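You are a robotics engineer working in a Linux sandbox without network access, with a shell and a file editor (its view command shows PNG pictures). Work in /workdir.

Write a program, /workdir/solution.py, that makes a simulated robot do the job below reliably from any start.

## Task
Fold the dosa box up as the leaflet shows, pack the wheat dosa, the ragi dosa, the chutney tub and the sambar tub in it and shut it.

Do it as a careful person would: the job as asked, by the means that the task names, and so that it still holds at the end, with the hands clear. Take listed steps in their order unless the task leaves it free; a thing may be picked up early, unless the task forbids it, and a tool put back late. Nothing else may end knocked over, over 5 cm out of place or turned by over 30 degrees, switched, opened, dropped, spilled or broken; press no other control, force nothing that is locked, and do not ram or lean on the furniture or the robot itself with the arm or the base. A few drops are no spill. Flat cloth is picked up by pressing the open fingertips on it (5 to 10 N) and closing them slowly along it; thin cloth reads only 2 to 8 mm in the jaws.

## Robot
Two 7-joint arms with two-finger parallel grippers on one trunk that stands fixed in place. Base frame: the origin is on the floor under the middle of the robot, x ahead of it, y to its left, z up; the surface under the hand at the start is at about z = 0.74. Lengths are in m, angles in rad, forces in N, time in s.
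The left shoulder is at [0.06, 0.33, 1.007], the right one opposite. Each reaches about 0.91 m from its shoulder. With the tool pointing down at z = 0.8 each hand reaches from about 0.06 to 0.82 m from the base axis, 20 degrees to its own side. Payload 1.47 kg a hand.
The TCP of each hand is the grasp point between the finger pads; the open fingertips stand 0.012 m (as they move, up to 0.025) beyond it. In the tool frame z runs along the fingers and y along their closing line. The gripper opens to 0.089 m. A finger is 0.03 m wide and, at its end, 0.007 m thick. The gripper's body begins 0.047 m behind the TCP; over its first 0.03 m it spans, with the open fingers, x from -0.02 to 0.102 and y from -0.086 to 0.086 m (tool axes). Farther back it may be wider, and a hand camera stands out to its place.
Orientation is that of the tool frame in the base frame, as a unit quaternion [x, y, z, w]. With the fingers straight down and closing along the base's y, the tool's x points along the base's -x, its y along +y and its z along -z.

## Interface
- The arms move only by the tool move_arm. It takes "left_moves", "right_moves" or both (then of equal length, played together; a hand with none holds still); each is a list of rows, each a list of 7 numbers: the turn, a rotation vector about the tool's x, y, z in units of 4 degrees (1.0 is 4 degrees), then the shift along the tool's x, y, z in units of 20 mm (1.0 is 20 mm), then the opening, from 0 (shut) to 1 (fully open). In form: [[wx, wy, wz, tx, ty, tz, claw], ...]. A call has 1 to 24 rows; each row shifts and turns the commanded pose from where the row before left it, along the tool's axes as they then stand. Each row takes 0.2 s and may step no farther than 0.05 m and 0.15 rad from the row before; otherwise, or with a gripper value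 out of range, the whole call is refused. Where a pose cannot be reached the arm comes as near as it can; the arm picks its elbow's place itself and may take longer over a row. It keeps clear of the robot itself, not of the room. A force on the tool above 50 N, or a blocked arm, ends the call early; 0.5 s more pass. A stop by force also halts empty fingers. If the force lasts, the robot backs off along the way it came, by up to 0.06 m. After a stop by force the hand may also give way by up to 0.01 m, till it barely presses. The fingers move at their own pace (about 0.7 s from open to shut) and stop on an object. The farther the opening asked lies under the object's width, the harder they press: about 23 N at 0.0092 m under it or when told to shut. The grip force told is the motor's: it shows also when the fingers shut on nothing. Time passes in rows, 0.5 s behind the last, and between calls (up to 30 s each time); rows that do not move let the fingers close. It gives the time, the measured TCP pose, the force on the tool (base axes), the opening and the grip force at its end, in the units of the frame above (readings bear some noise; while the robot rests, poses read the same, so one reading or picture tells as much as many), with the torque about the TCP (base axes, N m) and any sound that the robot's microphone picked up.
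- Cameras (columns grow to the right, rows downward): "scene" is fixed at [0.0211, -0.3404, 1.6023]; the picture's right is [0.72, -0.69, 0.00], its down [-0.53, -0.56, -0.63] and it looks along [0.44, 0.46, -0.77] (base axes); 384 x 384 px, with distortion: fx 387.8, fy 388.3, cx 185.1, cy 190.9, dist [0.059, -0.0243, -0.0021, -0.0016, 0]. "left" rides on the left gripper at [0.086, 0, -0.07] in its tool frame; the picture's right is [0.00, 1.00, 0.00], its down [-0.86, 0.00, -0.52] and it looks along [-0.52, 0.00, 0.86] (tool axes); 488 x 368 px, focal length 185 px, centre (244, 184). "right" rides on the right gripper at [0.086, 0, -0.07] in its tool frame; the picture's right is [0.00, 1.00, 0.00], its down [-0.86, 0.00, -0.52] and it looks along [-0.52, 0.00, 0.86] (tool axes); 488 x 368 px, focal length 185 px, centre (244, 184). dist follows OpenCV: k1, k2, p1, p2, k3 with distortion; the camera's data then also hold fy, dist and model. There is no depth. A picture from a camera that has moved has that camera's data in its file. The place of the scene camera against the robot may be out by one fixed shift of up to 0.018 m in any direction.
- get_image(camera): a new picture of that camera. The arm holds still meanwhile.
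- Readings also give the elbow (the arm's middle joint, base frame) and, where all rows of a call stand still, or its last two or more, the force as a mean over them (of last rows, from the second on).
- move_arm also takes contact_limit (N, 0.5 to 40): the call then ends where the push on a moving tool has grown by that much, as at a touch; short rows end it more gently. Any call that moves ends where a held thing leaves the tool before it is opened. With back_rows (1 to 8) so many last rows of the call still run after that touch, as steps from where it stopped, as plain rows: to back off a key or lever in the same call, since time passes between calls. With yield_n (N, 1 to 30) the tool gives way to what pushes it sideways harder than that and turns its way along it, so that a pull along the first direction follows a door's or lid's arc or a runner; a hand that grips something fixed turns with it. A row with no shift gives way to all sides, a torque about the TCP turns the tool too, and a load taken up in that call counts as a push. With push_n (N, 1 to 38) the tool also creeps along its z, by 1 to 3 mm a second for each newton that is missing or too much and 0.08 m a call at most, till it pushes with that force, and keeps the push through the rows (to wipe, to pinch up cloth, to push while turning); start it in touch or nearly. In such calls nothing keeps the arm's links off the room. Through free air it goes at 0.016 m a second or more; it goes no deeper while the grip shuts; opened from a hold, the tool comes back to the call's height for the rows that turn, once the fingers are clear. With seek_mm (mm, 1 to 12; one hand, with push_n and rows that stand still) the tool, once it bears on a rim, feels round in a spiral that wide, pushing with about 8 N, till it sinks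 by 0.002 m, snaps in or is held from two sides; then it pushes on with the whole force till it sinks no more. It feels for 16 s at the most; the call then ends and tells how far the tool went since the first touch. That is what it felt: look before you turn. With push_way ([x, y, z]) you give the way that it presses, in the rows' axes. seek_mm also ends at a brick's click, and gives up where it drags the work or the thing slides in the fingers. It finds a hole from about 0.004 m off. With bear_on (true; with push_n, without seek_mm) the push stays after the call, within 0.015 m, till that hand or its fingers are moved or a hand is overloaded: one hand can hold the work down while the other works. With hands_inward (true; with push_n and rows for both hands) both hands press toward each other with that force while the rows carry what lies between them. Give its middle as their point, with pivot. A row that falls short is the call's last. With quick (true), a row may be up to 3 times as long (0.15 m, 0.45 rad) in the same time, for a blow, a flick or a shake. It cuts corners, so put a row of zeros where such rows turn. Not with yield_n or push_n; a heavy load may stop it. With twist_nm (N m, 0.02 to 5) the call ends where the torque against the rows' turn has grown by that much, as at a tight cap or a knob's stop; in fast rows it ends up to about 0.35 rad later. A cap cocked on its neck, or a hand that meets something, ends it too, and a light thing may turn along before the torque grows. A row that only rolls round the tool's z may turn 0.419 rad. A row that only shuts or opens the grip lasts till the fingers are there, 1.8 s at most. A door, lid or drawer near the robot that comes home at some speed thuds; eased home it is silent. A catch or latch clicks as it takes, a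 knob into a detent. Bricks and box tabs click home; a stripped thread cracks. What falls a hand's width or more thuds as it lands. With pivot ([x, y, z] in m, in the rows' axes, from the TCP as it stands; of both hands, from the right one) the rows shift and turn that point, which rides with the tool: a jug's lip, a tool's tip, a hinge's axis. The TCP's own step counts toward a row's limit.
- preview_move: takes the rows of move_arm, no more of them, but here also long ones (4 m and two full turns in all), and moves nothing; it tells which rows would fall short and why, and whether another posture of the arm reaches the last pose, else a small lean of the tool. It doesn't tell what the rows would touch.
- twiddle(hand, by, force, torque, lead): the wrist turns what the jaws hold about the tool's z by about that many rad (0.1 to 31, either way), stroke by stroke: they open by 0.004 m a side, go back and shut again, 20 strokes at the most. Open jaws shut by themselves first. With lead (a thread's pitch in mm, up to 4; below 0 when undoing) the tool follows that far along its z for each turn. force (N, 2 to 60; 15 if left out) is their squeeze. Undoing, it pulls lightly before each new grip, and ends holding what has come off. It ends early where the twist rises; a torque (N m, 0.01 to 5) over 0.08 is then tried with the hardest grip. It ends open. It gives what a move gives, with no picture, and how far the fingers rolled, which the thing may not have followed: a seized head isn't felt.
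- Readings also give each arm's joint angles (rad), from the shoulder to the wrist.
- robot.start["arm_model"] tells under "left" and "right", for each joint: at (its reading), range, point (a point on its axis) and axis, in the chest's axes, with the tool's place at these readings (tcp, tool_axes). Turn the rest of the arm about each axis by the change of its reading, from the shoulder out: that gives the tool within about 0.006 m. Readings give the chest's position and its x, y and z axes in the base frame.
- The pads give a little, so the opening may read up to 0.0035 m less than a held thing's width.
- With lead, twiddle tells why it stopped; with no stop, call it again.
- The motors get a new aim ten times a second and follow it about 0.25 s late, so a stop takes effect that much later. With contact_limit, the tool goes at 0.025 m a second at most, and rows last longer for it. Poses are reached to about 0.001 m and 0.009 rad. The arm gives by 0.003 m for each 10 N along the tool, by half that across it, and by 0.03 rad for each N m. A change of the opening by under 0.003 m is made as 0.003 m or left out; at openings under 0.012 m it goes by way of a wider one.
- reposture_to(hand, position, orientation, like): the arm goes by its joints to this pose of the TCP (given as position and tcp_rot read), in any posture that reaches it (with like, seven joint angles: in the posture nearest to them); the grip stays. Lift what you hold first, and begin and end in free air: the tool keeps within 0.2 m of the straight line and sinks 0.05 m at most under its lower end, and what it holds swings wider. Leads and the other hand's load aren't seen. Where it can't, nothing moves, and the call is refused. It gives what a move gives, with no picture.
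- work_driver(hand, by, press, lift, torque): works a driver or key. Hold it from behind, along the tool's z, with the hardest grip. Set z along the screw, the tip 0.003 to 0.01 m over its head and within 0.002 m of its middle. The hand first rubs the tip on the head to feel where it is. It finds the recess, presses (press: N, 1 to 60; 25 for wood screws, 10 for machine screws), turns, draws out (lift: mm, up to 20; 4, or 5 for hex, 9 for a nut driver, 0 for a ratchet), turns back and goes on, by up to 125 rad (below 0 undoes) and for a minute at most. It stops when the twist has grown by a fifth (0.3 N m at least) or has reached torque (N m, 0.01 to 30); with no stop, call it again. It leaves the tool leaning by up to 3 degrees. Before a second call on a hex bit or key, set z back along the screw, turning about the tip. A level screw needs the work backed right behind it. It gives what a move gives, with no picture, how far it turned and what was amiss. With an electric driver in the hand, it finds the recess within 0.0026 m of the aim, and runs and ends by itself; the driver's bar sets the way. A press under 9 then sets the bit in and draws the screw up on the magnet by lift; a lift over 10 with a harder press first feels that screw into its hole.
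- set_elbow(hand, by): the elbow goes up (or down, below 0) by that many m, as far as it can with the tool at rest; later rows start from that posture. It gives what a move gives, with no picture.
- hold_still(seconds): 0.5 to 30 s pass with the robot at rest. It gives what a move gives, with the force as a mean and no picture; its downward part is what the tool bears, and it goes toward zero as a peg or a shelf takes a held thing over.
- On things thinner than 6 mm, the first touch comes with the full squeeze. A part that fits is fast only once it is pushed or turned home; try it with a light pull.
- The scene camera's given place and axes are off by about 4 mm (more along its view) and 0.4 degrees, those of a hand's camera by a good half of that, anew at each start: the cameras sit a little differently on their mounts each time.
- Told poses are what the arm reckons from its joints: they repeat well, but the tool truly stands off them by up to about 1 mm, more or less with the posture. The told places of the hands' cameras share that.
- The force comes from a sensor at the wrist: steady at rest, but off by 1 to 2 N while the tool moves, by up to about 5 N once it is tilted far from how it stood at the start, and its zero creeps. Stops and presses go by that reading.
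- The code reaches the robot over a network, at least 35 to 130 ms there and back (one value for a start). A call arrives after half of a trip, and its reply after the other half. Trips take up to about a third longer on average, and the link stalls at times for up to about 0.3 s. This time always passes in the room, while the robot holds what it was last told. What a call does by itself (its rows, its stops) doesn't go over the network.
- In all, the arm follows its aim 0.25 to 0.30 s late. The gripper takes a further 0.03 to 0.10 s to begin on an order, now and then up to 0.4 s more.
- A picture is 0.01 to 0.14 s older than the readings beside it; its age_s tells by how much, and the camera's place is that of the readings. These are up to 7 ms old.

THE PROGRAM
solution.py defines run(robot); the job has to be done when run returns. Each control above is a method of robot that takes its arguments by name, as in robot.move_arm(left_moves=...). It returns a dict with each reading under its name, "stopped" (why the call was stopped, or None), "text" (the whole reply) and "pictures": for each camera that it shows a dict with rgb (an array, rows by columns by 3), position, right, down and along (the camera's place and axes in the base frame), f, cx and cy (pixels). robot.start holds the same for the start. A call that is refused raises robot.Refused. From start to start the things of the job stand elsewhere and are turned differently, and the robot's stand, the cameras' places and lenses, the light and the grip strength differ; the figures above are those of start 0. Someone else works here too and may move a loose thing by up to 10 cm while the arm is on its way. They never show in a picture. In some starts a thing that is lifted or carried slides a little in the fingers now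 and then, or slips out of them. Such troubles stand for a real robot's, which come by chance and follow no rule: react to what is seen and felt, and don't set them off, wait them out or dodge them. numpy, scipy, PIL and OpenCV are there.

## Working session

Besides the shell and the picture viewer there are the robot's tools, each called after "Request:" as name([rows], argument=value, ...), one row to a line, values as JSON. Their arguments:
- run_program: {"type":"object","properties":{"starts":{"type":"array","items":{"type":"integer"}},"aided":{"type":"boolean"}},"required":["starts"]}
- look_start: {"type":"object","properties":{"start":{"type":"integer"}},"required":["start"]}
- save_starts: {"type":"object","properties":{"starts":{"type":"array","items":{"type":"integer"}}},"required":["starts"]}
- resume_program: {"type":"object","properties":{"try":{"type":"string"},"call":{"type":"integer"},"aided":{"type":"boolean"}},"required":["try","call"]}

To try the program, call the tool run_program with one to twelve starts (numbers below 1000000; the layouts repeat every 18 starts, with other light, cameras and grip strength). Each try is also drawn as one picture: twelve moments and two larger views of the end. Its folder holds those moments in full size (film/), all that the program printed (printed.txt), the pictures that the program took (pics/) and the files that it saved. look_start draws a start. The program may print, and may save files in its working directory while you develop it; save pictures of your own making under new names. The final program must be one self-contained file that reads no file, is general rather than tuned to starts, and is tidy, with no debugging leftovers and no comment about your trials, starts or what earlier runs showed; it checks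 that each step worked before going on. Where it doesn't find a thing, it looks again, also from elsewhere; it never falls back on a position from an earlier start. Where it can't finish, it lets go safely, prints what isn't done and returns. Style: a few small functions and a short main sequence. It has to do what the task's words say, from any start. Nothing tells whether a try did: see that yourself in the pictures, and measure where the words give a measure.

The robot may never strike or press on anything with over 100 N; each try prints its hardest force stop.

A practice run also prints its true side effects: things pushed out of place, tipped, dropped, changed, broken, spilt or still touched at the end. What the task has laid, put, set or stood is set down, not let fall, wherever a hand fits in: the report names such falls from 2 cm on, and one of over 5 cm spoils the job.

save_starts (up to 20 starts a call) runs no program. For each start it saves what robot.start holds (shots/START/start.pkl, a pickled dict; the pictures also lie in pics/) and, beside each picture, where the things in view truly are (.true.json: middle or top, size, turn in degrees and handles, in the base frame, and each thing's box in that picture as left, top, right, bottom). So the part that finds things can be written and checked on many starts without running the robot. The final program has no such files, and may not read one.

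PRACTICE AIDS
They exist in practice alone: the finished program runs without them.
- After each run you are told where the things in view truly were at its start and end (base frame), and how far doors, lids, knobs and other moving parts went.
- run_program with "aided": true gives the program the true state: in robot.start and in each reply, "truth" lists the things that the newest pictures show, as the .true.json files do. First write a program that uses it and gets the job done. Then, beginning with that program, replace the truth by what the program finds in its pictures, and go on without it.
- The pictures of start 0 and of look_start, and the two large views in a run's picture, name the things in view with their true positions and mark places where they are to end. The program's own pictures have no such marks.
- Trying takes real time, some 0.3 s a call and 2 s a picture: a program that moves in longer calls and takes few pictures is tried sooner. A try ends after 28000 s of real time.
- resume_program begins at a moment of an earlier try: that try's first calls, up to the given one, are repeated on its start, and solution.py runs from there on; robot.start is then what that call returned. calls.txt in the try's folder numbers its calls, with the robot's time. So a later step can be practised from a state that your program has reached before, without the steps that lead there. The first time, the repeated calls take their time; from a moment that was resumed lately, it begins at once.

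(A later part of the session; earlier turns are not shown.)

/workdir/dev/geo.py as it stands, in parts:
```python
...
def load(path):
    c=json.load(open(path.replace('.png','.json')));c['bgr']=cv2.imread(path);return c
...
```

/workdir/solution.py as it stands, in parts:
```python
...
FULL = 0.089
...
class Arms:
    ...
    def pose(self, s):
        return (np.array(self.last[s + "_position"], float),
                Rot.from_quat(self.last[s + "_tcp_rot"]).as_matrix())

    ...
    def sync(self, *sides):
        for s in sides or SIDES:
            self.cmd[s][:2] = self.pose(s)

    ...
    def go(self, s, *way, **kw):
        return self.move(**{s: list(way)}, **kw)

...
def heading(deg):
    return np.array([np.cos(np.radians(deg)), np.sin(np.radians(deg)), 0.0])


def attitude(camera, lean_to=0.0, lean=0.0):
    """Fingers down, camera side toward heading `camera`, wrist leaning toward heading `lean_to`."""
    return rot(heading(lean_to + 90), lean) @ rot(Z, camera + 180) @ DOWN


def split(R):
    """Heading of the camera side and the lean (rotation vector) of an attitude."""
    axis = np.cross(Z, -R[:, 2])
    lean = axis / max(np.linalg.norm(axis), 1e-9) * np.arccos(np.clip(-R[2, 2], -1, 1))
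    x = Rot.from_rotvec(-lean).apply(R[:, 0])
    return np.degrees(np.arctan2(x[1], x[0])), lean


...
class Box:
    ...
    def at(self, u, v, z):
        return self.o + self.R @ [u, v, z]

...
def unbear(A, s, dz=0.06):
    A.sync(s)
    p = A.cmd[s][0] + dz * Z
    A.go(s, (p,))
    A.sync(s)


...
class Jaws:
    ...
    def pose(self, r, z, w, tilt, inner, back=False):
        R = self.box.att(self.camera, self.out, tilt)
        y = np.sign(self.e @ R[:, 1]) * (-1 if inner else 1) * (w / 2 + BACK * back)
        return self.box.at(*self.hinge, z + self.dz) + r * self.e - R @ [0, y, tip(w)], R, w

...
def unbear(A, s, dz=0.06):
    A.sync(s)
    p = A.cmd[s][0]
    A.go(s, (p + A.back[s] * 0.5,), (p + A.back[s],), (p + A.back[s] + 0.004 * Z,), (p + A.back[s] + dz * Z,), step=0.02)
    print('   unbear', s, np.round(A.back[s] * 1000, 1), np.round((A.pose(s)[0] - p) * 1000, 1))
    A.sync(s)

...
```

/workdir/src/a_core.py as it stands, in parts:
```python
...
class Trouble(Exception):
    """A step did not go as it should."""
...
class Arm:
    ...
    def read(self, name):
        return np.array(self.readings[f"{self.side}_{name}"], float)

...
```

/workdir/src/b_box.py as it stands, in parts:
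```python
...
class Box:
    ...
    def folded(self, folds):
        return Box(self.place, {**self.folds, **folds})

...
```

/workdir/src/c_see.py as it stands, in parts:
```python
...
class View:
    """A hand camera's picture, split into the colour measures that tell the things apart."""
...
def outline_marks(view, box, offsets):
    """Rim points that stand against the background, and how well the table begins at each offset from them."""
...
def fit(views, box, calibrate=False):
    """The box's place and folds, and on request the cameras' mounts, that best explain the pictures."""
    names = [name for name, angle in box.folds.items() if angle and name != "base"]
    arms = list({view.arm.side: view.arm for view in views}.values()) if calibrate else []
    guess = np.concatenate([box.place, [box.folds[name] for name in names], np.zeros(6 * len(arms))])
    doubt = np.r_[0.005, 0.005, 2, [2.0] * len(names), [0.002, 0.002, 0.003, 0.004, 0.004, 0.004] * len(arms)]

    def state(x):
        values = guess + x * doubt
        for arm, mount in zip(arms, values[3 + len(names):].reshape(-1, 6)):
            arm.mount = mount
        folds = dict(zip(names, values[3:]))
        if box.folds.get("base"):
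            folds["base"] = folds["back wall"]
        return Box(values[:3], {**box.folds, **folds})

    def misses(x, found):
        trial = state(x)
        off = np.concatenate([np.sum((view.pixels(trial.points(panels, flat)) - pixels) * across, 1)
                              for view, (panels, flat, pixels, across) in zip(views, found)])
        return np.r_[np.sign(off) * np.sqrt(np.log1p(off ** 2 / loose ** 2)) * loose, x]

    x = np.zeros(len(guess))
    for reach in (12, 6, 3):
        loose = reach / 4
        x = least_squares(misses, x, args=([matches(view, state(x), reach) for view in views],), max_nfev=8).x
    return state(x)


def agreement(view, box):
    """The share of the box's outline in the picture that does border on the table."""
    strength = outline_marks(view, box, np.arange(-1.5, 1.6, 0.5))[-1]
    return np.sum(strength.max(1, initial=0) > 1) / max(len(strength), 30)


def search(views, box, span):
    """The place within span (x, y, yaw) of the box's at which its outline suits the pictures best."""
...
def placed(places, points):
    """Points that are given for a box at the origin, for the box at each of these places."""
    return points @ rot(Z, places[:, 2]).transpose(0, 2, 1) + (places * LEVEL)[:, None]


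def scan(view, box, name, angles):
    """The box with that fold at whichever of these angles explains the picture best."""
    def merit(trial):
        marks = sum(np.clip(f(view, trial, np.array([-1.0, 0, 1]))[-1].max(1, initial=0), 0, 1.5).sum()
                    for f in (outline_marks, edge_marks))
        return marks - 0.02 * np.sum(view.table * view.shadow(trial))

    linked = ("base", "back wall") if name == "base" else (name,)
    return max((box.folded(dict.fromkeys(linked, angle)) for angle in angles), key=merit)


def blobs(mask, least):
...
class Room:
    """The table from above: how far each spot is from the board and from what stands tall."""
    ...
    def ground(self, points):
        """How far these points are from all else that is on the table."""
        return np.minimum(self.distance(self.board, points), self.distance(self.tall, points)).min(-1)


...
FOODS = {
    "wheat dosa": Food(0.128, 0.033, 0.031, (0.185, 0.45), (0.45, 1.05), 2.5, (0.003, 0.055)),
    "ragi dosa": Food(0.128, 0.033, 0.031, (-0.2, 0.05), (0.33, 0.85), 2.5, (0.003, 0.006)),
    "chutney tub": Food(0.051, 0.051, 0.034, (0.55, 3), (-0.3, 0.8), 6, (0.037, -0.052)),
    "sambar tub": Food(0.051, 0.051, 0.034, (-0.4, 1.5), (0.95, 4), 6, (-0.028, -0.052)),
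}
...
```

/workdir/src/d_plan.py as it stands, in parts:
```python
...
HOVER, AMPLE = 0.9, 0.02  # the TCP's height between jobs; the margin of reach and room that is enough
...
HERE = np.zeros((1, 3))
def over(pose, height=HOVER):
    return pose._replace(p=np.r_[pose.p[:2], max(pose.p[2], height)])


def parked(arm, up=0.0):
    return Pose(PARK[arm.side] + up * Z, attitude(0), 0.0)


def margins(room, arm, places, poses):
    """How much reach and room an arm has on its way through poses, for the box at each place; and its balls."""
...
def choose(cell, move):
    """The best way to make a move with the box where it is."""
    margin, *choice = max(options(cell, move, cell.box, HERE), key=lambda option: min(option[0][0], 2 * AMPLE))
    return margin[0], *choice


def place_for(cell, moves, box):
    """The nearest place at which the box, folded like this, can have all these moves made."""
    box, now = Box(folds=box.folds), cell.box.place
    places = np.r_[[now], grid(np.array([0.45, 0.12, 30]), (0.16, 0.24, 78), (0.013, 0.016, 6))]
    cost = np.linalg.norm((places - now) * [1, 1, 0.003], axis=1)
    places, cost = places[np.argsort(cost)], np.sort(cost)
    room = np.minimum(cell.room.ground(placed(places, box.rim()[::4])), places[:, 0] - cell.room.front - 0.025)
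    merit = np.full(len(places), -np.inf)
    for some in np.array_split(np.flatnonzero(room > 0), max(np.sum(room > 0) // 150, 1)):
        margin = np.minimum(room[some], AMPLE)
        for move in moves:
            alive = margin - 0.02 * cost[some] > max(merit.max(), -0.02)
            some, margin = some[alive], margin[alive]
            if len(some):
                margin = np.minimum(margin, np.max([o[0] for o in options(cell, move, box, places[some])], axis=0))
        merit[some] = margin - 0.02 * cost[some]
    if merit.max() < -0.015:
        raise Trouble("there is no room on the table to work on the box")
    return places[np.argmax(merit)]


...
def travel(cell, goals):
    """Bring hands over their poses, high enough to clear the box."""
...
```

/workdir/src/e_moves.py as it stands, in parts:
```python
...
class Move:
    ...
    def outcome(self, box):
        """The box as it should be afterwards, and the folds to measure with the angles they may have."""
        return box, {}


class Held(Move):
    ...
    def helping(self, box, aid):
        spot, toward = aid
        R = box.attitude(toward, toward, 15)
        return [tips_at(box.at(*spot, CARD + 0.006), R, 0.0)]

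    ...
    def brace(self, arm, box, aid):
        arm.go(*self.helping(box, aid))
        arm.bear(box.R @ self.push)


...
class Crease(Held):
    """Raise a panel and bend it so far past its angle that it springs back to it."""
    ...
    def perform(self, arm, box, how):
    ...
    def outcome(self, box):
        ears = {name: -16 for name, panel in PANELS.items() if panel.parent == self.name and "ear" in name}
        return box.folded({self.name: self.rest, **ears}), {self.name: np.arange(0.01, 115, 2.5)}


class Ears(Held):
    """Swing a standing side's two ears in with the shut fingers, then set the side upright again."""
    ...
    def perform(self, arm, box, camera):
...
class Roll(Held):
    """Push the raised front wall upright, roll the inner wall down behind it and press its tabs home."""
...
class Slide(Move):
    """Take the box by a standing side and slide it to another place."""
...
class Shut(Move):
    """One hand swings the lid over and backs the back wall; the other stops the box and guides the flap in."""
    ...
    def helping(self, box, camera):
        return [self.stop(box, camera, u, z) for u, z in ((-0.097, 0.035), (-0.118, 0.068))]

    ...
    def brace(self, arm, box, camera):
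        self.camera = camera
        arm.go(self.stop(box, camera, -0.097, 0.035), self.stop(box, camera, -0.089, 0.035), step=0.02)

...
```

```bash
cd /workdir; sed -n 1,60p solution.py; grep -n "def truth" -A28 solution.py; tail -30 runs/045_start0/printed.txt; cat shots/0/pics/000_left.true.json | head -c 2500
```

```text
import re
import time
import numpy as np
import cv2
from scipy.spatial.transform import Rotation as Rot

SIDES = ("left", "right")
np.set_printoptions(suppress=True)
FULL = 0.089
TABLE = 0.74


def unit(v):
    v = np.asarray(v, float)
    return v / np.linalg.norm(v)


def rot(axis, deg):
    return Rot.from_rotvec(unit(axis) * np.radians(deg)).as_matrix()


X, Y, Z = np.eye(3)
DOWN = np.diag([-1.0, 1.0, -1.0])


def tip(w):
    y = 0.035465 - (0.0887 - w) / 2
    return 0.012 + np.sqrt(0.055 ** 2 - y * y) - 0.042039


STD = ("time", "left_", "right_", "chest", "stops so far", "taken", "left joints allow", "right joints allow")


class Arms:
    def __init__(self, robot):
        self.robot = robot
        self.last = robot.start
        self.cmd = {}
        self.n = 0
        for s in SIDES:
            self.cmd[s] = [*self.pose(s), self.last[s + "_grip_width"]]

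    def pose(self, s):
        return (np.array(self.last[s + "_position"], float),
                Rot.from_quat(self.last[s + "_tcp_rot"]).as_matrix())

    def force(self, s):
        return np.array(self.last[s + "_ft_force"])

    def sync(self, *sides):
        for s in sides or SIDES:
            self.cmd[s][:2] = self.pose(s)

    def call(self, name, **kw):
        self.last = {**self.last, **getattr(self.robot, name)(**kw)}
        self.n += 1
        odd = [l for l in self.last["text"].split("\n") if not l.startswith(STD) and "as much as was asked" not in l]
        if odd and name != "get_image":
            print("   #%d" % self.n, " | ".join(odd)[:400])
        return self.last
121:    def truth(self, cam="scene", show=True):
122-        if cam:
123-            self.look(cam)
124-        t = self.last["truth"]
125-        t = t["things"] if isinstance(t, dict) else t
126-        T = {x["name"].replace("dosa box ", ""): x for x in t}
127-        if show:
128-            b = T.get("dosa box")
129-            print("   truth", (b["centre"], b["yaw"], b["tilt"]) if b else None,
130-                  " ".join("%s=%.0f" % ("".join(w[0] for w in k.split()), v["now"]) for k, v in sorted(T.items()) if "now" in v and abs(v["now"]) > 1))
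131-        return T
132-
133-
134-def lowest(R, w):
135-    pts = [(x, s * (w / 2 + t), tip(w)) for x in (-0.015, 0.015) for s in (-1, 1) for t in (0, 0.005)]
136-    return min((R @ p)[2] for p in pts)
137-
138-
139-SHOULDER = {"left": np.array([0.06, 0.33, 1.007]), "right": np.array([0.06, -0.33, 1.007])}
140-OTHER = {"left": "right", "right": "left"}
141-SIGN = {"left": 1, "right": -1}
142-
143-
144-def heading(deg):
145-    return np.array([np.cos(np.radians(deg)), np.sin(np.radians(deg)), 0.0])
146-
147-
148-def attitude(camera, lean_to=0.0, lean=0.0):
149-    """Fingers down, camera side toward heading `camera`, wrist leaning toward heading `lean_to`."""
   truth ([0.347, 0.184, 0.741], -97.0, 0) bw=23 fw=89 iw=88 lbe=82 ls=89 l=-2 rbe=85 rlw=86 rs=90 wt=91
   reach l t=457
#7 up l [ 81.6  -2.2 189.7] [ 0.3 -0.4 -0.2] w 0.0 other [-0.1  0.2 -0.3] 
   truth ([0.347, 0.184, 0.741], -97.0, 0) bw=89 fw=89 iw=88 llw=89 ls=89 l=7 lf=60 rlw=86 rs=90 wt=91
#9 over l [ 72.1  -1.9 129.8] [ 1.3 -1.2  1.1] w 88.3 other [-0.6  0.2 -0.3] 
   truth ([0.347, 0.184, 0.741], -97.0, 0) bw=90 fw=89 iw=88 lbe=90 llw=89 l=32 lf=60 rbe=90 rlw=86 wt=91
#12 near l [57.1 -1.3 59.8] [ 0.7 -0.1  1.2] w 88.7 other [-0.   0.1 -0.4] 
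   truth ([0.342, 0.184, 0.741], -97.0, 0) bw=90 fw=89 lbe=90 llw=89 ls=89 l=68 lf=60 rbe=90 rlw=88 rs=90 wt=91
#14 backstop l [54.2 -1.3 57.6] [ 1.2 -1.1  1.2] w 74.1 other [ 0.1  0.2 -0.1] 
   truth ([0.342, 0.184, 0.741], -97.0, 0) bw=90 fw=89 lbe=90 llw=89 ls=89 l=71 lf=60 rbe=90 rlw=88 rs=90 wt=91
#16 half r [-100.4    0.1   55.9] [-2.   0.7 -0.3] w 0.0 other [ 1.1 -0.3  4.1] 
   truth ([0.342, 0.184, 0.741], -97.0, 0) bw=89 fw=89 lbe=90 llw=89 l=71 lf=85 rbe=90 rlw=88 rs=90 wt=91
#18 tucked r [-90.5  -0.2  54. ] [-2.   0.1 -0.4] w 0.0 other [ 1.2 -0.6  4.5] 
   truth ([0.342, 0.184, 0.741], -97.0, 0) bw=88 fw=89 lbe=89 llw=89 l=72 lf=98 rbe=89 rlw=88 rs=90 wt=91
#20 entered l [53.1 -1.5 54. ] [2.5 0.5 3.3] w 75.3 other [-2.6  0.3 -0.2] 
   truth ([0.342, 0.184, 0.741], -97.0, 0) bw=87 fw=89 lbe=89 llw=89 ls=89 l=82 lf=95 rbe=89 rlw=88 rs=90 wt=91
   truth ([0.342, 0.184, 0.741], -97.0, 0) bw=87 fw=89 lbe=89 llw=89 l=82 lf=92 rbe=89 rlw=88 rs=90 wt=91
#24 home l [50.7 -2.2 45.4] [0.8 0.3 1.7] w 74.1 other [ 0.2  0.  -0.2] 
   truth ([0.341, 0.184, 0.741], -97.0, 0) bw=89 fw=89 iw=88 lbe=90 llw=89 l=93 lf=87 rbe=90 rlw=88 wt=91
#26 pressed l [50.6 -2.1 43.6] [-2.6  1.4 10.2] w 76.3 other [ 0.3  0.3 -0.3] 
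   truth ([0.341, 0.184, 0.741], -97.0, 0) bw=88 fw=89 iw=88 lbe=89 llw=89 l=95 lf=85 rbe=89 rlw=88 wt=91
   #29 stopped in row 3 (left hand): the held thing left the tool; the commanded pose is now the measured one
   truth ([0.34, 0.184, 0.741], -97.0, 0) bw=88 fw=89 iw=88 lfe=90 llw=88 ls=90 l=95 lf=85 rs=90 wt=91
   truth ([0.34, 0.184, 0.741], -97.0, 0) bw=88 fw=89 iw=88 lfe=90 llw=88 ls=90 l=95 lf=85 rs=90 wt=91
{"time_s": 0.0, "things": [{"name": "dosa box", "centre": [0.447, 0.21, 0.741], "size": [0.203, 0.173, 0.003], "yaw": -105.0, "tilt": 0, "foot_top_z": [0.74, 0.743], "box": [140, 0, 308, 106]}, {"name": "wheat dosa", "centre": [0.412, -0.051, 0.765], "size": [0.128, 0.033, 0.031], "yaw": -161.0, "tilt": 0, "foot_top_z": [0.75, 0.781], "box": [0, 0, 44, 44]}, {"name": "dosa box inside", "top": [0.448, 0.209, 0.743], "size": [0.176, 0.136], "yaw": -105.0}, {"name": "ragi dosa", "centre": [0.431, -0.118, 0.765], "size": [0.128, 0.033, 0.031], "yaw": -166.0, "tilt": 0, "foot_top_z": [0.75, 0.781]}, {"name": "chutney tub", "centre": [0.501, -0.195, 0.767], "size": [0.051, 0.051, 0.034], "yaw": -164.0, "tilt": 0, "foot_top_z": [0.75, 0.784]}, {"name": "sambar tub", "centre": [0.414, -0.221, 0.767], "size": [0.051, 0.051, 0.034], "yaw": -164.0, "tilt": 0, "foot_top_z": [0.75, 0.784]}, {"name": "dosa box left back ear", "centre": [0.586, 0.302, 0.741], "handles": [[0.603, 0.288, 0.741]], "moves": "turns", "axis": [-0.26, -0.97, 0.0], "pivot": [0.56, 0.31, 0.741], "now": 0.0, "shut_open": [90.0, 0.0], "box": [265, 105, 301, 143]}, {"name": "dosa box back wall", "centre": [0.554, 0.181, 0.741], "moves": "turns", "axis": [-0.26, -0.97, 0.0], "pivot": [0.53, 0.187, 0.741], "now": -0.0, "shut_open": [90.0, 0.0], "box": [141, 68, 273, 136]}, {"name": "dosa box left lid wing",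 "centre": [0.688, 0.264, 0.741], "handles": [[0.703, 0.275, 0.741]], "moves": "turns", "axis": [0.97, -0.26, 0.0], "pivot": [0.681, 0.247, 0.741], "now": 0.0, "shut_open": [90.0, 0.0], "box": [239, 138, 273, 205]}, {"name": "dosa box lid", "centre": [0.656, 0.154, 0.741], "moves": "turns", "axis": [-0.26, -0.97, 0.0], "pivot": [0.577, 0.175, 0.741], "now": 0.0, "shut_open": [90.0, 0.0], "box": [144, 103, 262, 207]}, {"name": "dosa box left side", "centre": [0.479, 0.331, 0.741], "moves": "turns", "axis": [0.97, -0.26, 0.0], "pivot": [0.473, 0.308, 0.741], "now": 0.0, "shut_open": [90.0, 0.0], "box": [274, 0, 348, 113]}, {"name": "parts board", "centre": [0.438, -0.141, 0.745], "size": [0.2, 0.26, 0.01], "yaw": -164.0, "tilt": 0, "foot_top_z": [0.74, 0.75], "box": [0, 0, 86, 97]}, {"name": "dosa box right back ear", "centre": [0.521, 0.06, 0.741], "handles": [[0.541, 0.059, 0.741]], "moves": "turns", "axis": [-0.26, -0.97, 0.0], "pivot": [0.494, 0.066, 0.741], "now": 0.0, "shut_open": [90.0, 0.0], "box": [107, 55, 140, 104]}, {"name": "dosa box lid flap", "centre": [0.753, 0.127, 0.741], "handles": 
```

View /workdir/start0/pics/000_scene.png

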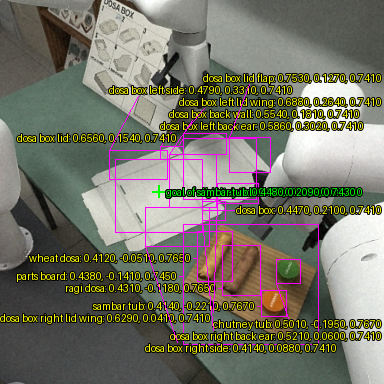

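View /workdir/runs/045_start0/film.png

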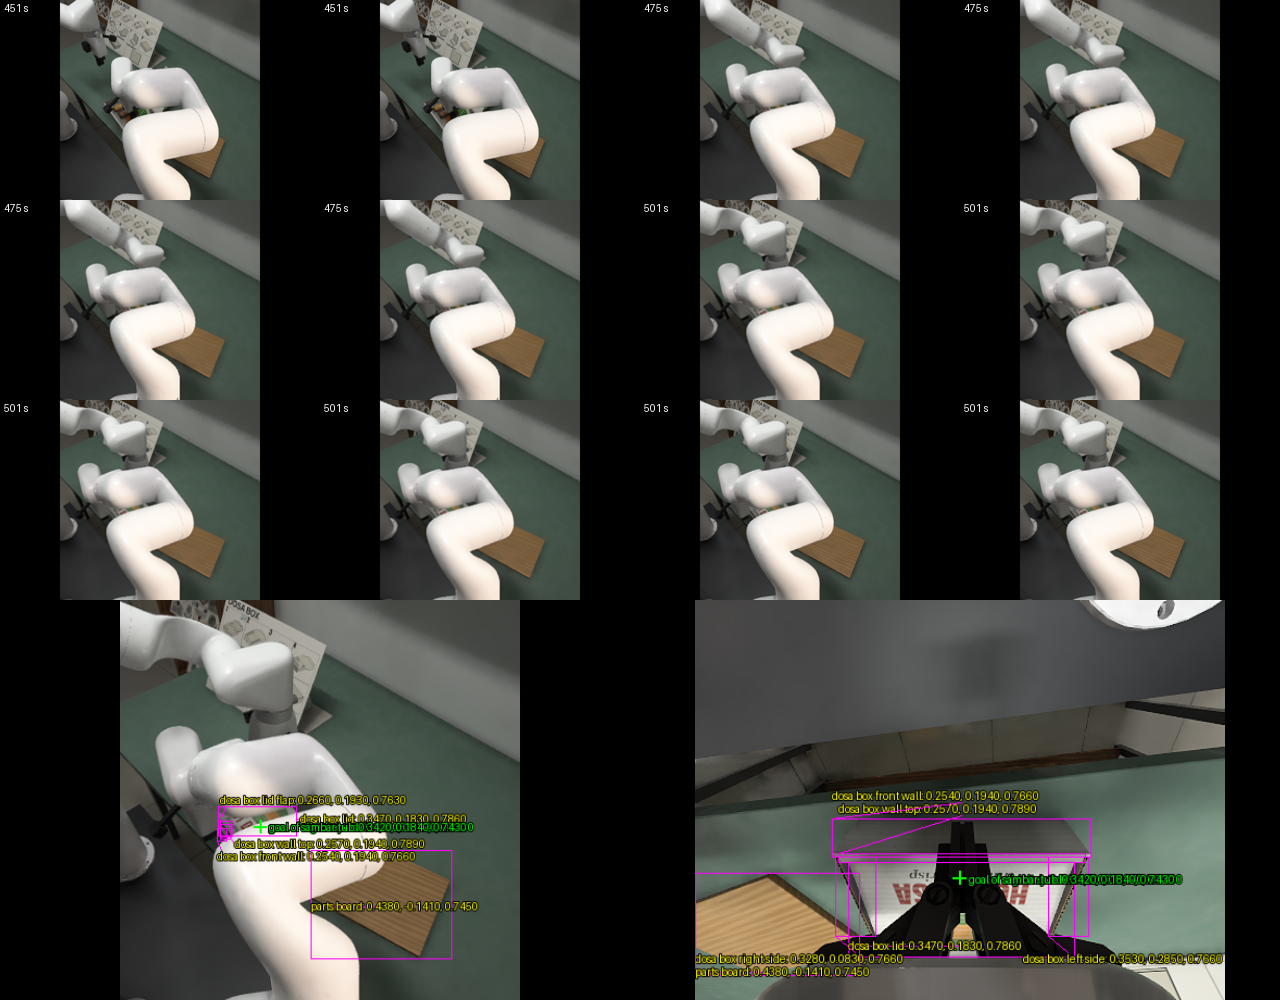

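```bash
cd /workdir; python - <<'EOF'
import re
p='src/c_see.py'; s=open(p).read()
s=s.replace('''names = [name for name, angle in box.folds.items() if angle and name != "base"]''','''names = [name for name, angle in box.folds.items() if angle % 90 and name != "base"]''')
s=s.replace('''        folds = dict(zip(names, values[3:]))
        if box.folds.get("base"):
            folds["base"] = folds["back wall"]
        return Box(values[:3], {**box.folds, **folds})
''','''        folds = {**box.folds, **dict(zip(names, values[3:]))}
        if folds.get("base"):
            folds["base"] = folds["back wall"]
        return Box(values[:3], folds)
''')
s=s.replace('''def agreement(view, box):
    """The share of the box's outline in the picture that does border on the table."""
    strength = outline_marks(view, box, np.arange(-1.5, 1.6, 0.5))[-1]
''','''def agreement(views, box):
    """The share of the box's outline in the pictures that does border on the table."""
    strength = np.concatenate([outline_marks(view, box, np.arange(-1.5, 1.6, 0.5))[-1] for view in views])
''')
s=s.replace('''def scan(view, box, name, angles):
    """The box with that fold at whichever of these angles explains the picture best."""
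    def merit(trial):
''','''def scan(views, box, name, angles):
    """The box with that fold at whichever of these angles explains the pictures best."""
    def merit(view, trial):
''')
s=s.replace('''    return max((box.folded(dict.fromkeys(linked, angle)) for angle in angles), key=merit)
''','''    return max((box.folded(dict.fromkeys(linked, angle)) for angle in angles),
               key=lambda trial: sum(merit(view, trial) for view in views))
''')
open(p,'w').write(s)

p='src/d_plan.py'; s=open(p).read()
s=s.replace('''    room = np.minimum(cell.room.ground(placed(places, box.rim()[::4])), places[:, 0] - cell.room.front - 0.025)
''','''    swept = [cell.room.ground(placed(now + t * (places - now), cell.box.rim()[::4])) for t in (1, 0.75, 0.5, 0.25)]
    room = np.minimum(swept[0], places[:, 0] - cell.room.front - 0.025)
    room[np.min(swept, axis=0) < min(swept[0][0], 0) - 0.004] = -1
''')
open(p,'w').write(s)
EOF
cat > src/g_job.py <<'EOF'


# ---------------------------------------------------------------- the job

class Cell:
    """The arms and what is known of the box and the room."""

    def __init__(self, robot):
        readings = dict(robot.start)
        self.arms = left, right = [Arm(robot, readings, side) for side in HALVES]
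        left.other, right.other = right, left
        self.box, self.room, self.span = Box((0.5, 0.1, 0)), None, (0.2, 0.3, 176)


def survey(cell):
    """Look over the whole table from high up; find the box and map what stands round it."""
    for x, y in ((0.37, 0.2), (0.43, 0.16), (0.33, 0.17)):
        travel(cell, {arm: Pose(np.array([x, HALVES[arm.side] * y, 1.08]), attitude(180), 0.0) for arm in cell.arms})
        views = [View(arm) for arm in cell.arms]
        box = fit(views, cell.box)
        if agreement(views, box) < 0.7:
            box = fit(views, search(views, cell.box, cell.span))
        if agreement(views, box) > 0.55:
            cell.box, cell.room, cell.span = box, Room(views, box), (0.12, 0.12, 40)
            return views
    raise Trouble("the box is not to be seen")


def get_bearings(cell):
    """Find the blank, and learn from views of it from all sides how the cameras sit on the hands."""
    for _ in range(3):
        views = survey(cell)
        for arm in cell.arms:
            for cameras in ((70, 110, -70, -110), (0, 30, -30)):
                glance(cell, arm, cell.box.at(0.03, 0, 0), cameras)
                views.append(View(arm))
        cell.box = fit(views, cell.box, calibrate=True)
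        if min(agreement([view], cell.box) for view in views) > 0.55:
            cell.room = Room(views[:2], cell.box)
            return
    raise Trouble("the pictures of the blank do not agree")


def glance(cell, arm, spot, cameras):
    """Bring a hand's camera over a spot of the table, or as near to it as there is room."""
    poses = [Pose(spot * LEVEL - back * X + 0.94 * Z, attitude(camera), 0.0) for back in (0, 0.05, 0.1) for camera in cameras]
    best = max(poses, key=lambda pose: min(margins(cell.room, arm, HERE, [pose])[0][0], AMPLE))
    travel(cell, {arm: best, arm.other: parked(arm.other)})


def track(cell, arms, unsure=()):
    """Measure the box anew from where these hands are; gives how far it has strayed."""
    views, box = [View(arm) for arm in arms], cell.box
    for name, angles in dict(unsure).items():
        box = scan(views, box, name, angles)
    before, cell.box = box, fit(views, box)
    if agreement(views, cell.box) < 0.55:
        cell.box = fit(views, search(views, box, (0.1, 0.1, 24)))
    if agreement(views, cell.box) < 0.55:
        cell.box = before
        raise Trouble("the box is not where it was")
    return np.linalg.norm(cell.box.rim() - before.rim(), axis=1).max()


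def take_up(cell, move):
    """Bring the hands over their places for a move, following the box if it strays."""
    for _ in range(3):
        margin, arm, how, aid = choose(cell, move)
        if margin < -0.02:
            break
        other = move.helping(cell.box, aid)[0] if move.helps else parked(arm.other)
        travel(cell, {arm: move.poses(cell.box, how)[0], arm.other: other})
        if track(cell, [arm]) < 0.015:
            return arm, how, aid
    raise Trouble("the hands cannot get at the box")


def withdraw(cell, *arms):
    for arm in arms:
        arm.unbear()
        arm.go(over(arm.aim))


def carry_out(cell, move):
    arm, how, aid = take_up(cell, move)
    if move.helps:
        move.brace(arm.other, cell.box, aid)
        track(cell, [arm])
    move.perform(arm, cell.box, how)
    cell.box, unsure = move.outcome(cell.box)
    withdraw(cell, arm, arm.other)
    track(cell, cell.arms if move.helps else [arm], unsure)


def achieve(cell, move):
    """Make a move until the pictures show that it has worked."""
    for _ in range(4):
        try:
            carry_out(cell, move)
            if move.done(cell.box):
                return
        except Trouble as trouble:
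            print("Trying again:", trouble)
            let_go(cell)
            survey(cell)
    raise Trouble("the card does not stay as it is folded")


def make_room(cell, moves, folds):
    """Slide the box to where the hands can make these moves on it."""
    for _ in range(3):
        survey(cell)
        goal = place_for(cell, moves, cell.box.folded(folds))
        if np.linalg.norm((goal - cell.box.place) * [1, 1, 0.003]) < 0.012:
            return
        slides = [Slide(cell.box, cell.box.place + share * (goal - cell.box.place)) for share in (1, 0.7, 0.4)]
        achieve(cell, max(slides, key=lambda slide: min(choose(cell, slide)[0], 0)))
        if np.linalg.norm((goal - cell.box.place) * [1, 1, 0.003]) < 0.012:
            return


def let_go(cell):
    """Free both hands and raise them."""
    for arm in sorted(cell.arms, key=lambda arm: arm.give is not None):
        arm.sync()
        if arm.give is None and arm.read("gripper_force") > 2 and arm.pose().w > 0.001:
            arm.run(Pose(w=min(arm.pose().w + 0.02, FULL)))
        withdraw(cell, arm)


def side(half):
    spots = [(u, -0.04 * HALVES[half]) for u in (0, 0.05, -0.05)]
    return Crease(half + " side", 0.0485, 11, 151, 6, 87, spots, shifts=(0, 0.035, -0.035))


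def front():
    return Crease("front wall", 0.1015, 7, 90, 3, 45, [(0.04, -0.04), (0.04, 0.04), (0.05, 0)])


def wing(half):
    return Crease(half + " wing", 0.0395, 8, 154, 5, 87, [(u, -0.045 * HALVES[half]) for u in (0.2275, 0.2)])


def flap():
    return Crease("flap", 0.04, 9, 120, 0.5, 60, [(0.2, v) for v in (0, 0.045, -0.045)])


def fold_sides(cell):
    first, second = sorted(map(side, HALVES), key=lambda move: -choose(cell, move)[0])
    achieve(cell, first)
    make_room(cell, [front(), second, *map(Ears, HALVES), Roll()], {second.name: 87})
    achieve(cell, second)


def fold_ears(cell):
    for half in HALVES:
        achieve(cell, Ears(half))


def fold_front(cell):
    achieve(cell, front())
    achieve(cell, Roll())


def fold_back(cell):
    make_room(cell, [flap(), *map(wing, HALVES), Tip(88, 36)], {})
    achieve(cell, Tip(88, 36))


def fold_lid(cell):
    for move in (*map(wing, HALVES), flap(), Tip(0)):
        achieve(cell, move)


def pack(cell):
    make_room(cell, [Shut(), Lay()], {})
    for name in FOODS:
        put_in(cell, name)


def shut(cell):
    achieve(cell, Shut())


STEPS = {"find the blank": get_bearings, "fold the sides up": fold_sides, "fold the ears in": fold_ears,
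         "lock the front wall": fold_front, "crease the back wall": fold_back, "fold the wings and the flap": fold_lid,
         "pack the food": pack, "shut the lid": shut}


def run(robot):
    cell = Cell(robot)
    for k, step in enumerate(STEPS.values()):
        try:
            step(cell)
        except (Trouble, robot.Refused) as trouble:
            print(f"Stopped, as {trouble}. Not done: {', '.join(list(STEPS)[k:])}.")
            return let_go(cell)
    print("The box is folded, packed and shut.")
EOF
cat > src/z_dev.py <<'EOF'


# ================================================================ development hooks (not in the final program)
import pickle, base64, time, traceback, zlib
np.set_printoptions(suppress=True, linewidth=200, precision=4)
STD = ("time", "left_", "right_", "chest", "stops so far", "taken", "left joints allow", "right joints allow")
LOG, PICS = [], []


class Spy:
    def __init__(self, robot, start, n):
        self.robot, self.start, self.n, self.Refused, self.t = robot, start, n, robot.Refused, 0
        self.last = dict(start)

    def __getattr__(self, name):
        def call(**kw):
            try:
                r = getattr(self.robot, name)(**kw)
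            except self.Refused as e:
                self.n += 1
                print("   #%d REFUSED %s %s %s" % (self.n, name, str(e)[:300], kw if name != "move_arm" else ""))
                raise
            self.n += 1
            self.last.update(r)
            self.t = self.last.get("time", 0)
            odd = [l for l in r["text"].split("\n") if l and not l.startswith(STD) and "as much as was asked" not in l]
            if odd and name != "get_image":
                print("   #%d" % self.n, " | ".join(odd)[:230])
            if VERBOSE and name == "move_arm":
                for s in HALVES:
                    if s + "_moves" in kw and CELL:
                        b = CELL[0].box
                        print("      #%d %s" % (self.n, s[0]), np.round((np.array(r[s + "_position"]) - b.o) @ b.R * 1000, 1), np.round(np.array(r[s + "_ft_force"]) @ b.R, 1), "w %.1f" % (r[s + "_grip_width"] * 1000), "g %.1f" % r[s + "_gripper_force"])
            if name == "get_image":
                PICS.append(dict(n=self.n, side=kw["camera"], picture=r["pictures"][kw["camera"]], truth=things(r),
                                 readings={k: v for k, v in self.last.items() if k not in ("pictures", "truth", "text")}))
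            return r
        return call


def things(r):
    t = r.get("truth") or []
    t = t["things"] if isinstance(t, dict) else t
    return {x["name"].replace("dosa box ", "").replace("lid ", ""): x for x in t}


def short(name):
    return "".join(w[0] for w in name.split()) if name != "base" else "TIP"


def true_box(box, pics):
    T = {}
    for p in pics:
        T.update(p["truth"])
    folds = {k: v["now"] for k, v in T.items() if "now" in v}
    if "dosa box" not in T:
        return None, folds
    b = T["dosa box"]
    if b["tilt"] > 3 and "lid" in T:
        ax = T["lid"]["axis"]
        yaw = np.degrees(np.arctan2(ax[1], ax[0])) + 90
        place = np.array(T["lid"]["pivot"]) - 0.1345 * heading(yaw)
        folds["base"] = b["tilt"]
    else:
        yaw, place = b["yaw"] + 90, np.array(b["centre"])
        far = [T[k]["pivot"] for k in ("flap", "wall top") if k in T and abs(T[k]["pivot"][2] - 0.7415) < 0.002]
        if far:
            d = (np.array(far[0]) - place)[:2]
            a = np.degrees(np.arctan2(d[1], d[0]))
            yaw += (a - yaw + 90) % 180 - 90
    return np.r_[place[:2], box.place[2] + (yaw - box.place[2] + 180) % 360 - 180], folds


def report(cell, tag, pics):
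    b = cell.box
    place, folds = true_box(b, pics)
    err = "" if place is None else "err %s" % np.round(np.r_[(np.r_[(b.place - place)[:2], 0] @ b.R)[:2] * 1000, (b.place - place)[2]], 1)
    names = [k for k in PANELS if b.folds.get(k, 0) or abs(folds.get(k, 0)) > 1.5]
    print("  #%d t%.0f %s (%.3f %.3f %.1f) %s " % (SPY[0].n, SPY[0].t, tag, *b.place, err) + " ".join(
        "%s %.0f%s" % (short(k), b.folds.get(k, 0), "/%.0f" % folds[k] if k in folds else "") for k in names))
    if CHEAT and place is not None:
        cell.box = Box(place, {**b.folds, **{k: a + 0.01 for k, a in folds.items() if b.folds.get(k, 0) % 90 or abs(a - b.folds.get(k, 0)) > 6}})


def watched(f, tag):
    def g(cell, *a, **kw):
        k, prior, t0 = len(PICS), cell.box, time.process_time()
        entry = dict(tag=tag, prior=(prior.place, prior.folds), unsure=dict(a[1]) if tag == "track" and len(a) > 1 else {},
                     mounts={arm.side: arm.mount.copy() for arm in cell.arms})
        try:
            out = f(cell, *a, **kw)
        except Trouble as e:
            print("   !!", tag, e)
            out = None
            if not (CHEAT and tag == "track"):
                raise
        finally:
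            entry.update(pics=list(range(k, len(PICS))), post=(cell.box.place, cell.box.folds))
            LOG.append(entry)
            report(cell, "%s[%d]" % (tag, len(LOG) - 1), PICS[k:])
        if CHEAT and tag == "track":
            return np.linalg.norm((cell.box.place - prior.place) * [1, 1, 0.003])
        return out
    return g


def told(f):
    def g(cell, move):
        out = f(cell, move)
        print(" > %s %s: %s %s aid %s  (#%d)" % (type(move).__name__, getattr(move, "name", getattr(move, "half", getattr(move, "goal", ""))), out[0].side, out[1], out[2], SPY[0].n))
        return out
    return g


track, survey, take_up = watched(track, "track"), watched(survey, "survey"), told(take_up)
STEPS["find the blank"] = watched(get_bearings, "bearings")
SPY, CELL = [], []


def state_of(cell):
    return dict(n=SPY[0].n, box=(cell.box.place, cell.box.folds), room=cell.room and vars(cell.room), span=cell.span,
                arms=[(a.mount, a.aim.w) for a in cell.arms], start={k: SPY[0].start[k] for k in ("arm_model", "chest axes", "chest position")})


def run(robot):
    saved = pickle.loads(zlib.decompress(base64.b64decode(STATE))) if STATE else None
    SPY[:] = [Spy(robot, {**robot.start, **(saved["start"] if saved else {})}, saved["n"] if saved else 0)]
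    cell = Cell(SPY[0])
    CELL[:] = [cell]
    del LOG[:], PICS[:]
    if saved:
        cell.box, cell.span = Box(*saved["box"]), saved["span"]
        cell.room = Room.__new__(Room)
        vars(cell.room).update(saved["room"])
        for a, (mount, w) in zip(cell.arms, saved["arms"]):
            a.mount, a.aim = mount, a.aim._replace(w=w)
    states = {}
    try:
        for k, (what, step) in enumerate(STEPS.items()):
            if FIRST <= k <= LAST:
                states[k] = state_of(cell)
                print("== %d %s (#%d t%.0f)" % (k, what, SPY[0].n, SPY[0].t))
                step(cell)
        states[LAST + 1] = state_of(cell)
        print("== finished (#%d t%.0f)" % (SPY[0].n, SPY[0].t), "mounts", [np.round(a.mount * 1000, 1) for a in cell.arms])
    except (Trouble, robot.Refused) as e:
        print("STOPPED:", e)
        try:
            let_go(cell)
        except Exception as e:
            print("let_go failed", e)
    except Exception:
        print(traceback.format_exc())
    finally:
        for p in PICS:
            p["picture"] = {**p["picture"], "rgb": cv2.imencode(".png", np.asarray(p["picture"]["rgb"]))[1]}
        pickle.dump(dict(log=LOG, pics=PICS, states=states, start={k: v for k, v in SPY[0].start.items() if k not in ("pictures",)}), open("log.pkl", "wb"))
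EOF
cat > build.py <<'EOF'
#!/usr/bin/env python
"""build.py final | build.py [cheat] [verbose] [last=K] [from=RUN:K]"""
import sys,glob,pickle,zlib,base64
a=sys.argv[1:]; kv=dict(x.split('=') for x in a if '=' in x)
s=''.join(open(f).read() for f in sorted(glob.glob('/workdir/src/[a-m]_*.py')))
if 'final' not in a:
    state,first=None,0
    if 'from' in kv:
        r,first=kv['from'].split(':'); first=int(first)
        d=glob.glob(f'/workdir/runs/{r}_*')[0]
        st=pickle.load(open(glob.glob(d+'/**/log.pkl',recursive=True)[0],'rb'))['states'][first]
        state=base64.b64encode(zlib.compress(pickle.dumps(st))).decode(); print('resume',d.split('/')[-1],'call',st['n'])
    s+=f"\n\nCHEAT, VERBOSE, FIRST, LAST = {'cheat' in a}, {'verbose' in a}, {first}, {kv.get('last',99)}\nSTATE = {state!r}\n"+open('/workdir/src/z_dev.py').read()
open('/workdir/solution.py','w').write(s)
compile(s,'solution.py','exec')
EOF
chmod +x build.py; ./build.py last=0
```

```text
(no output)
```

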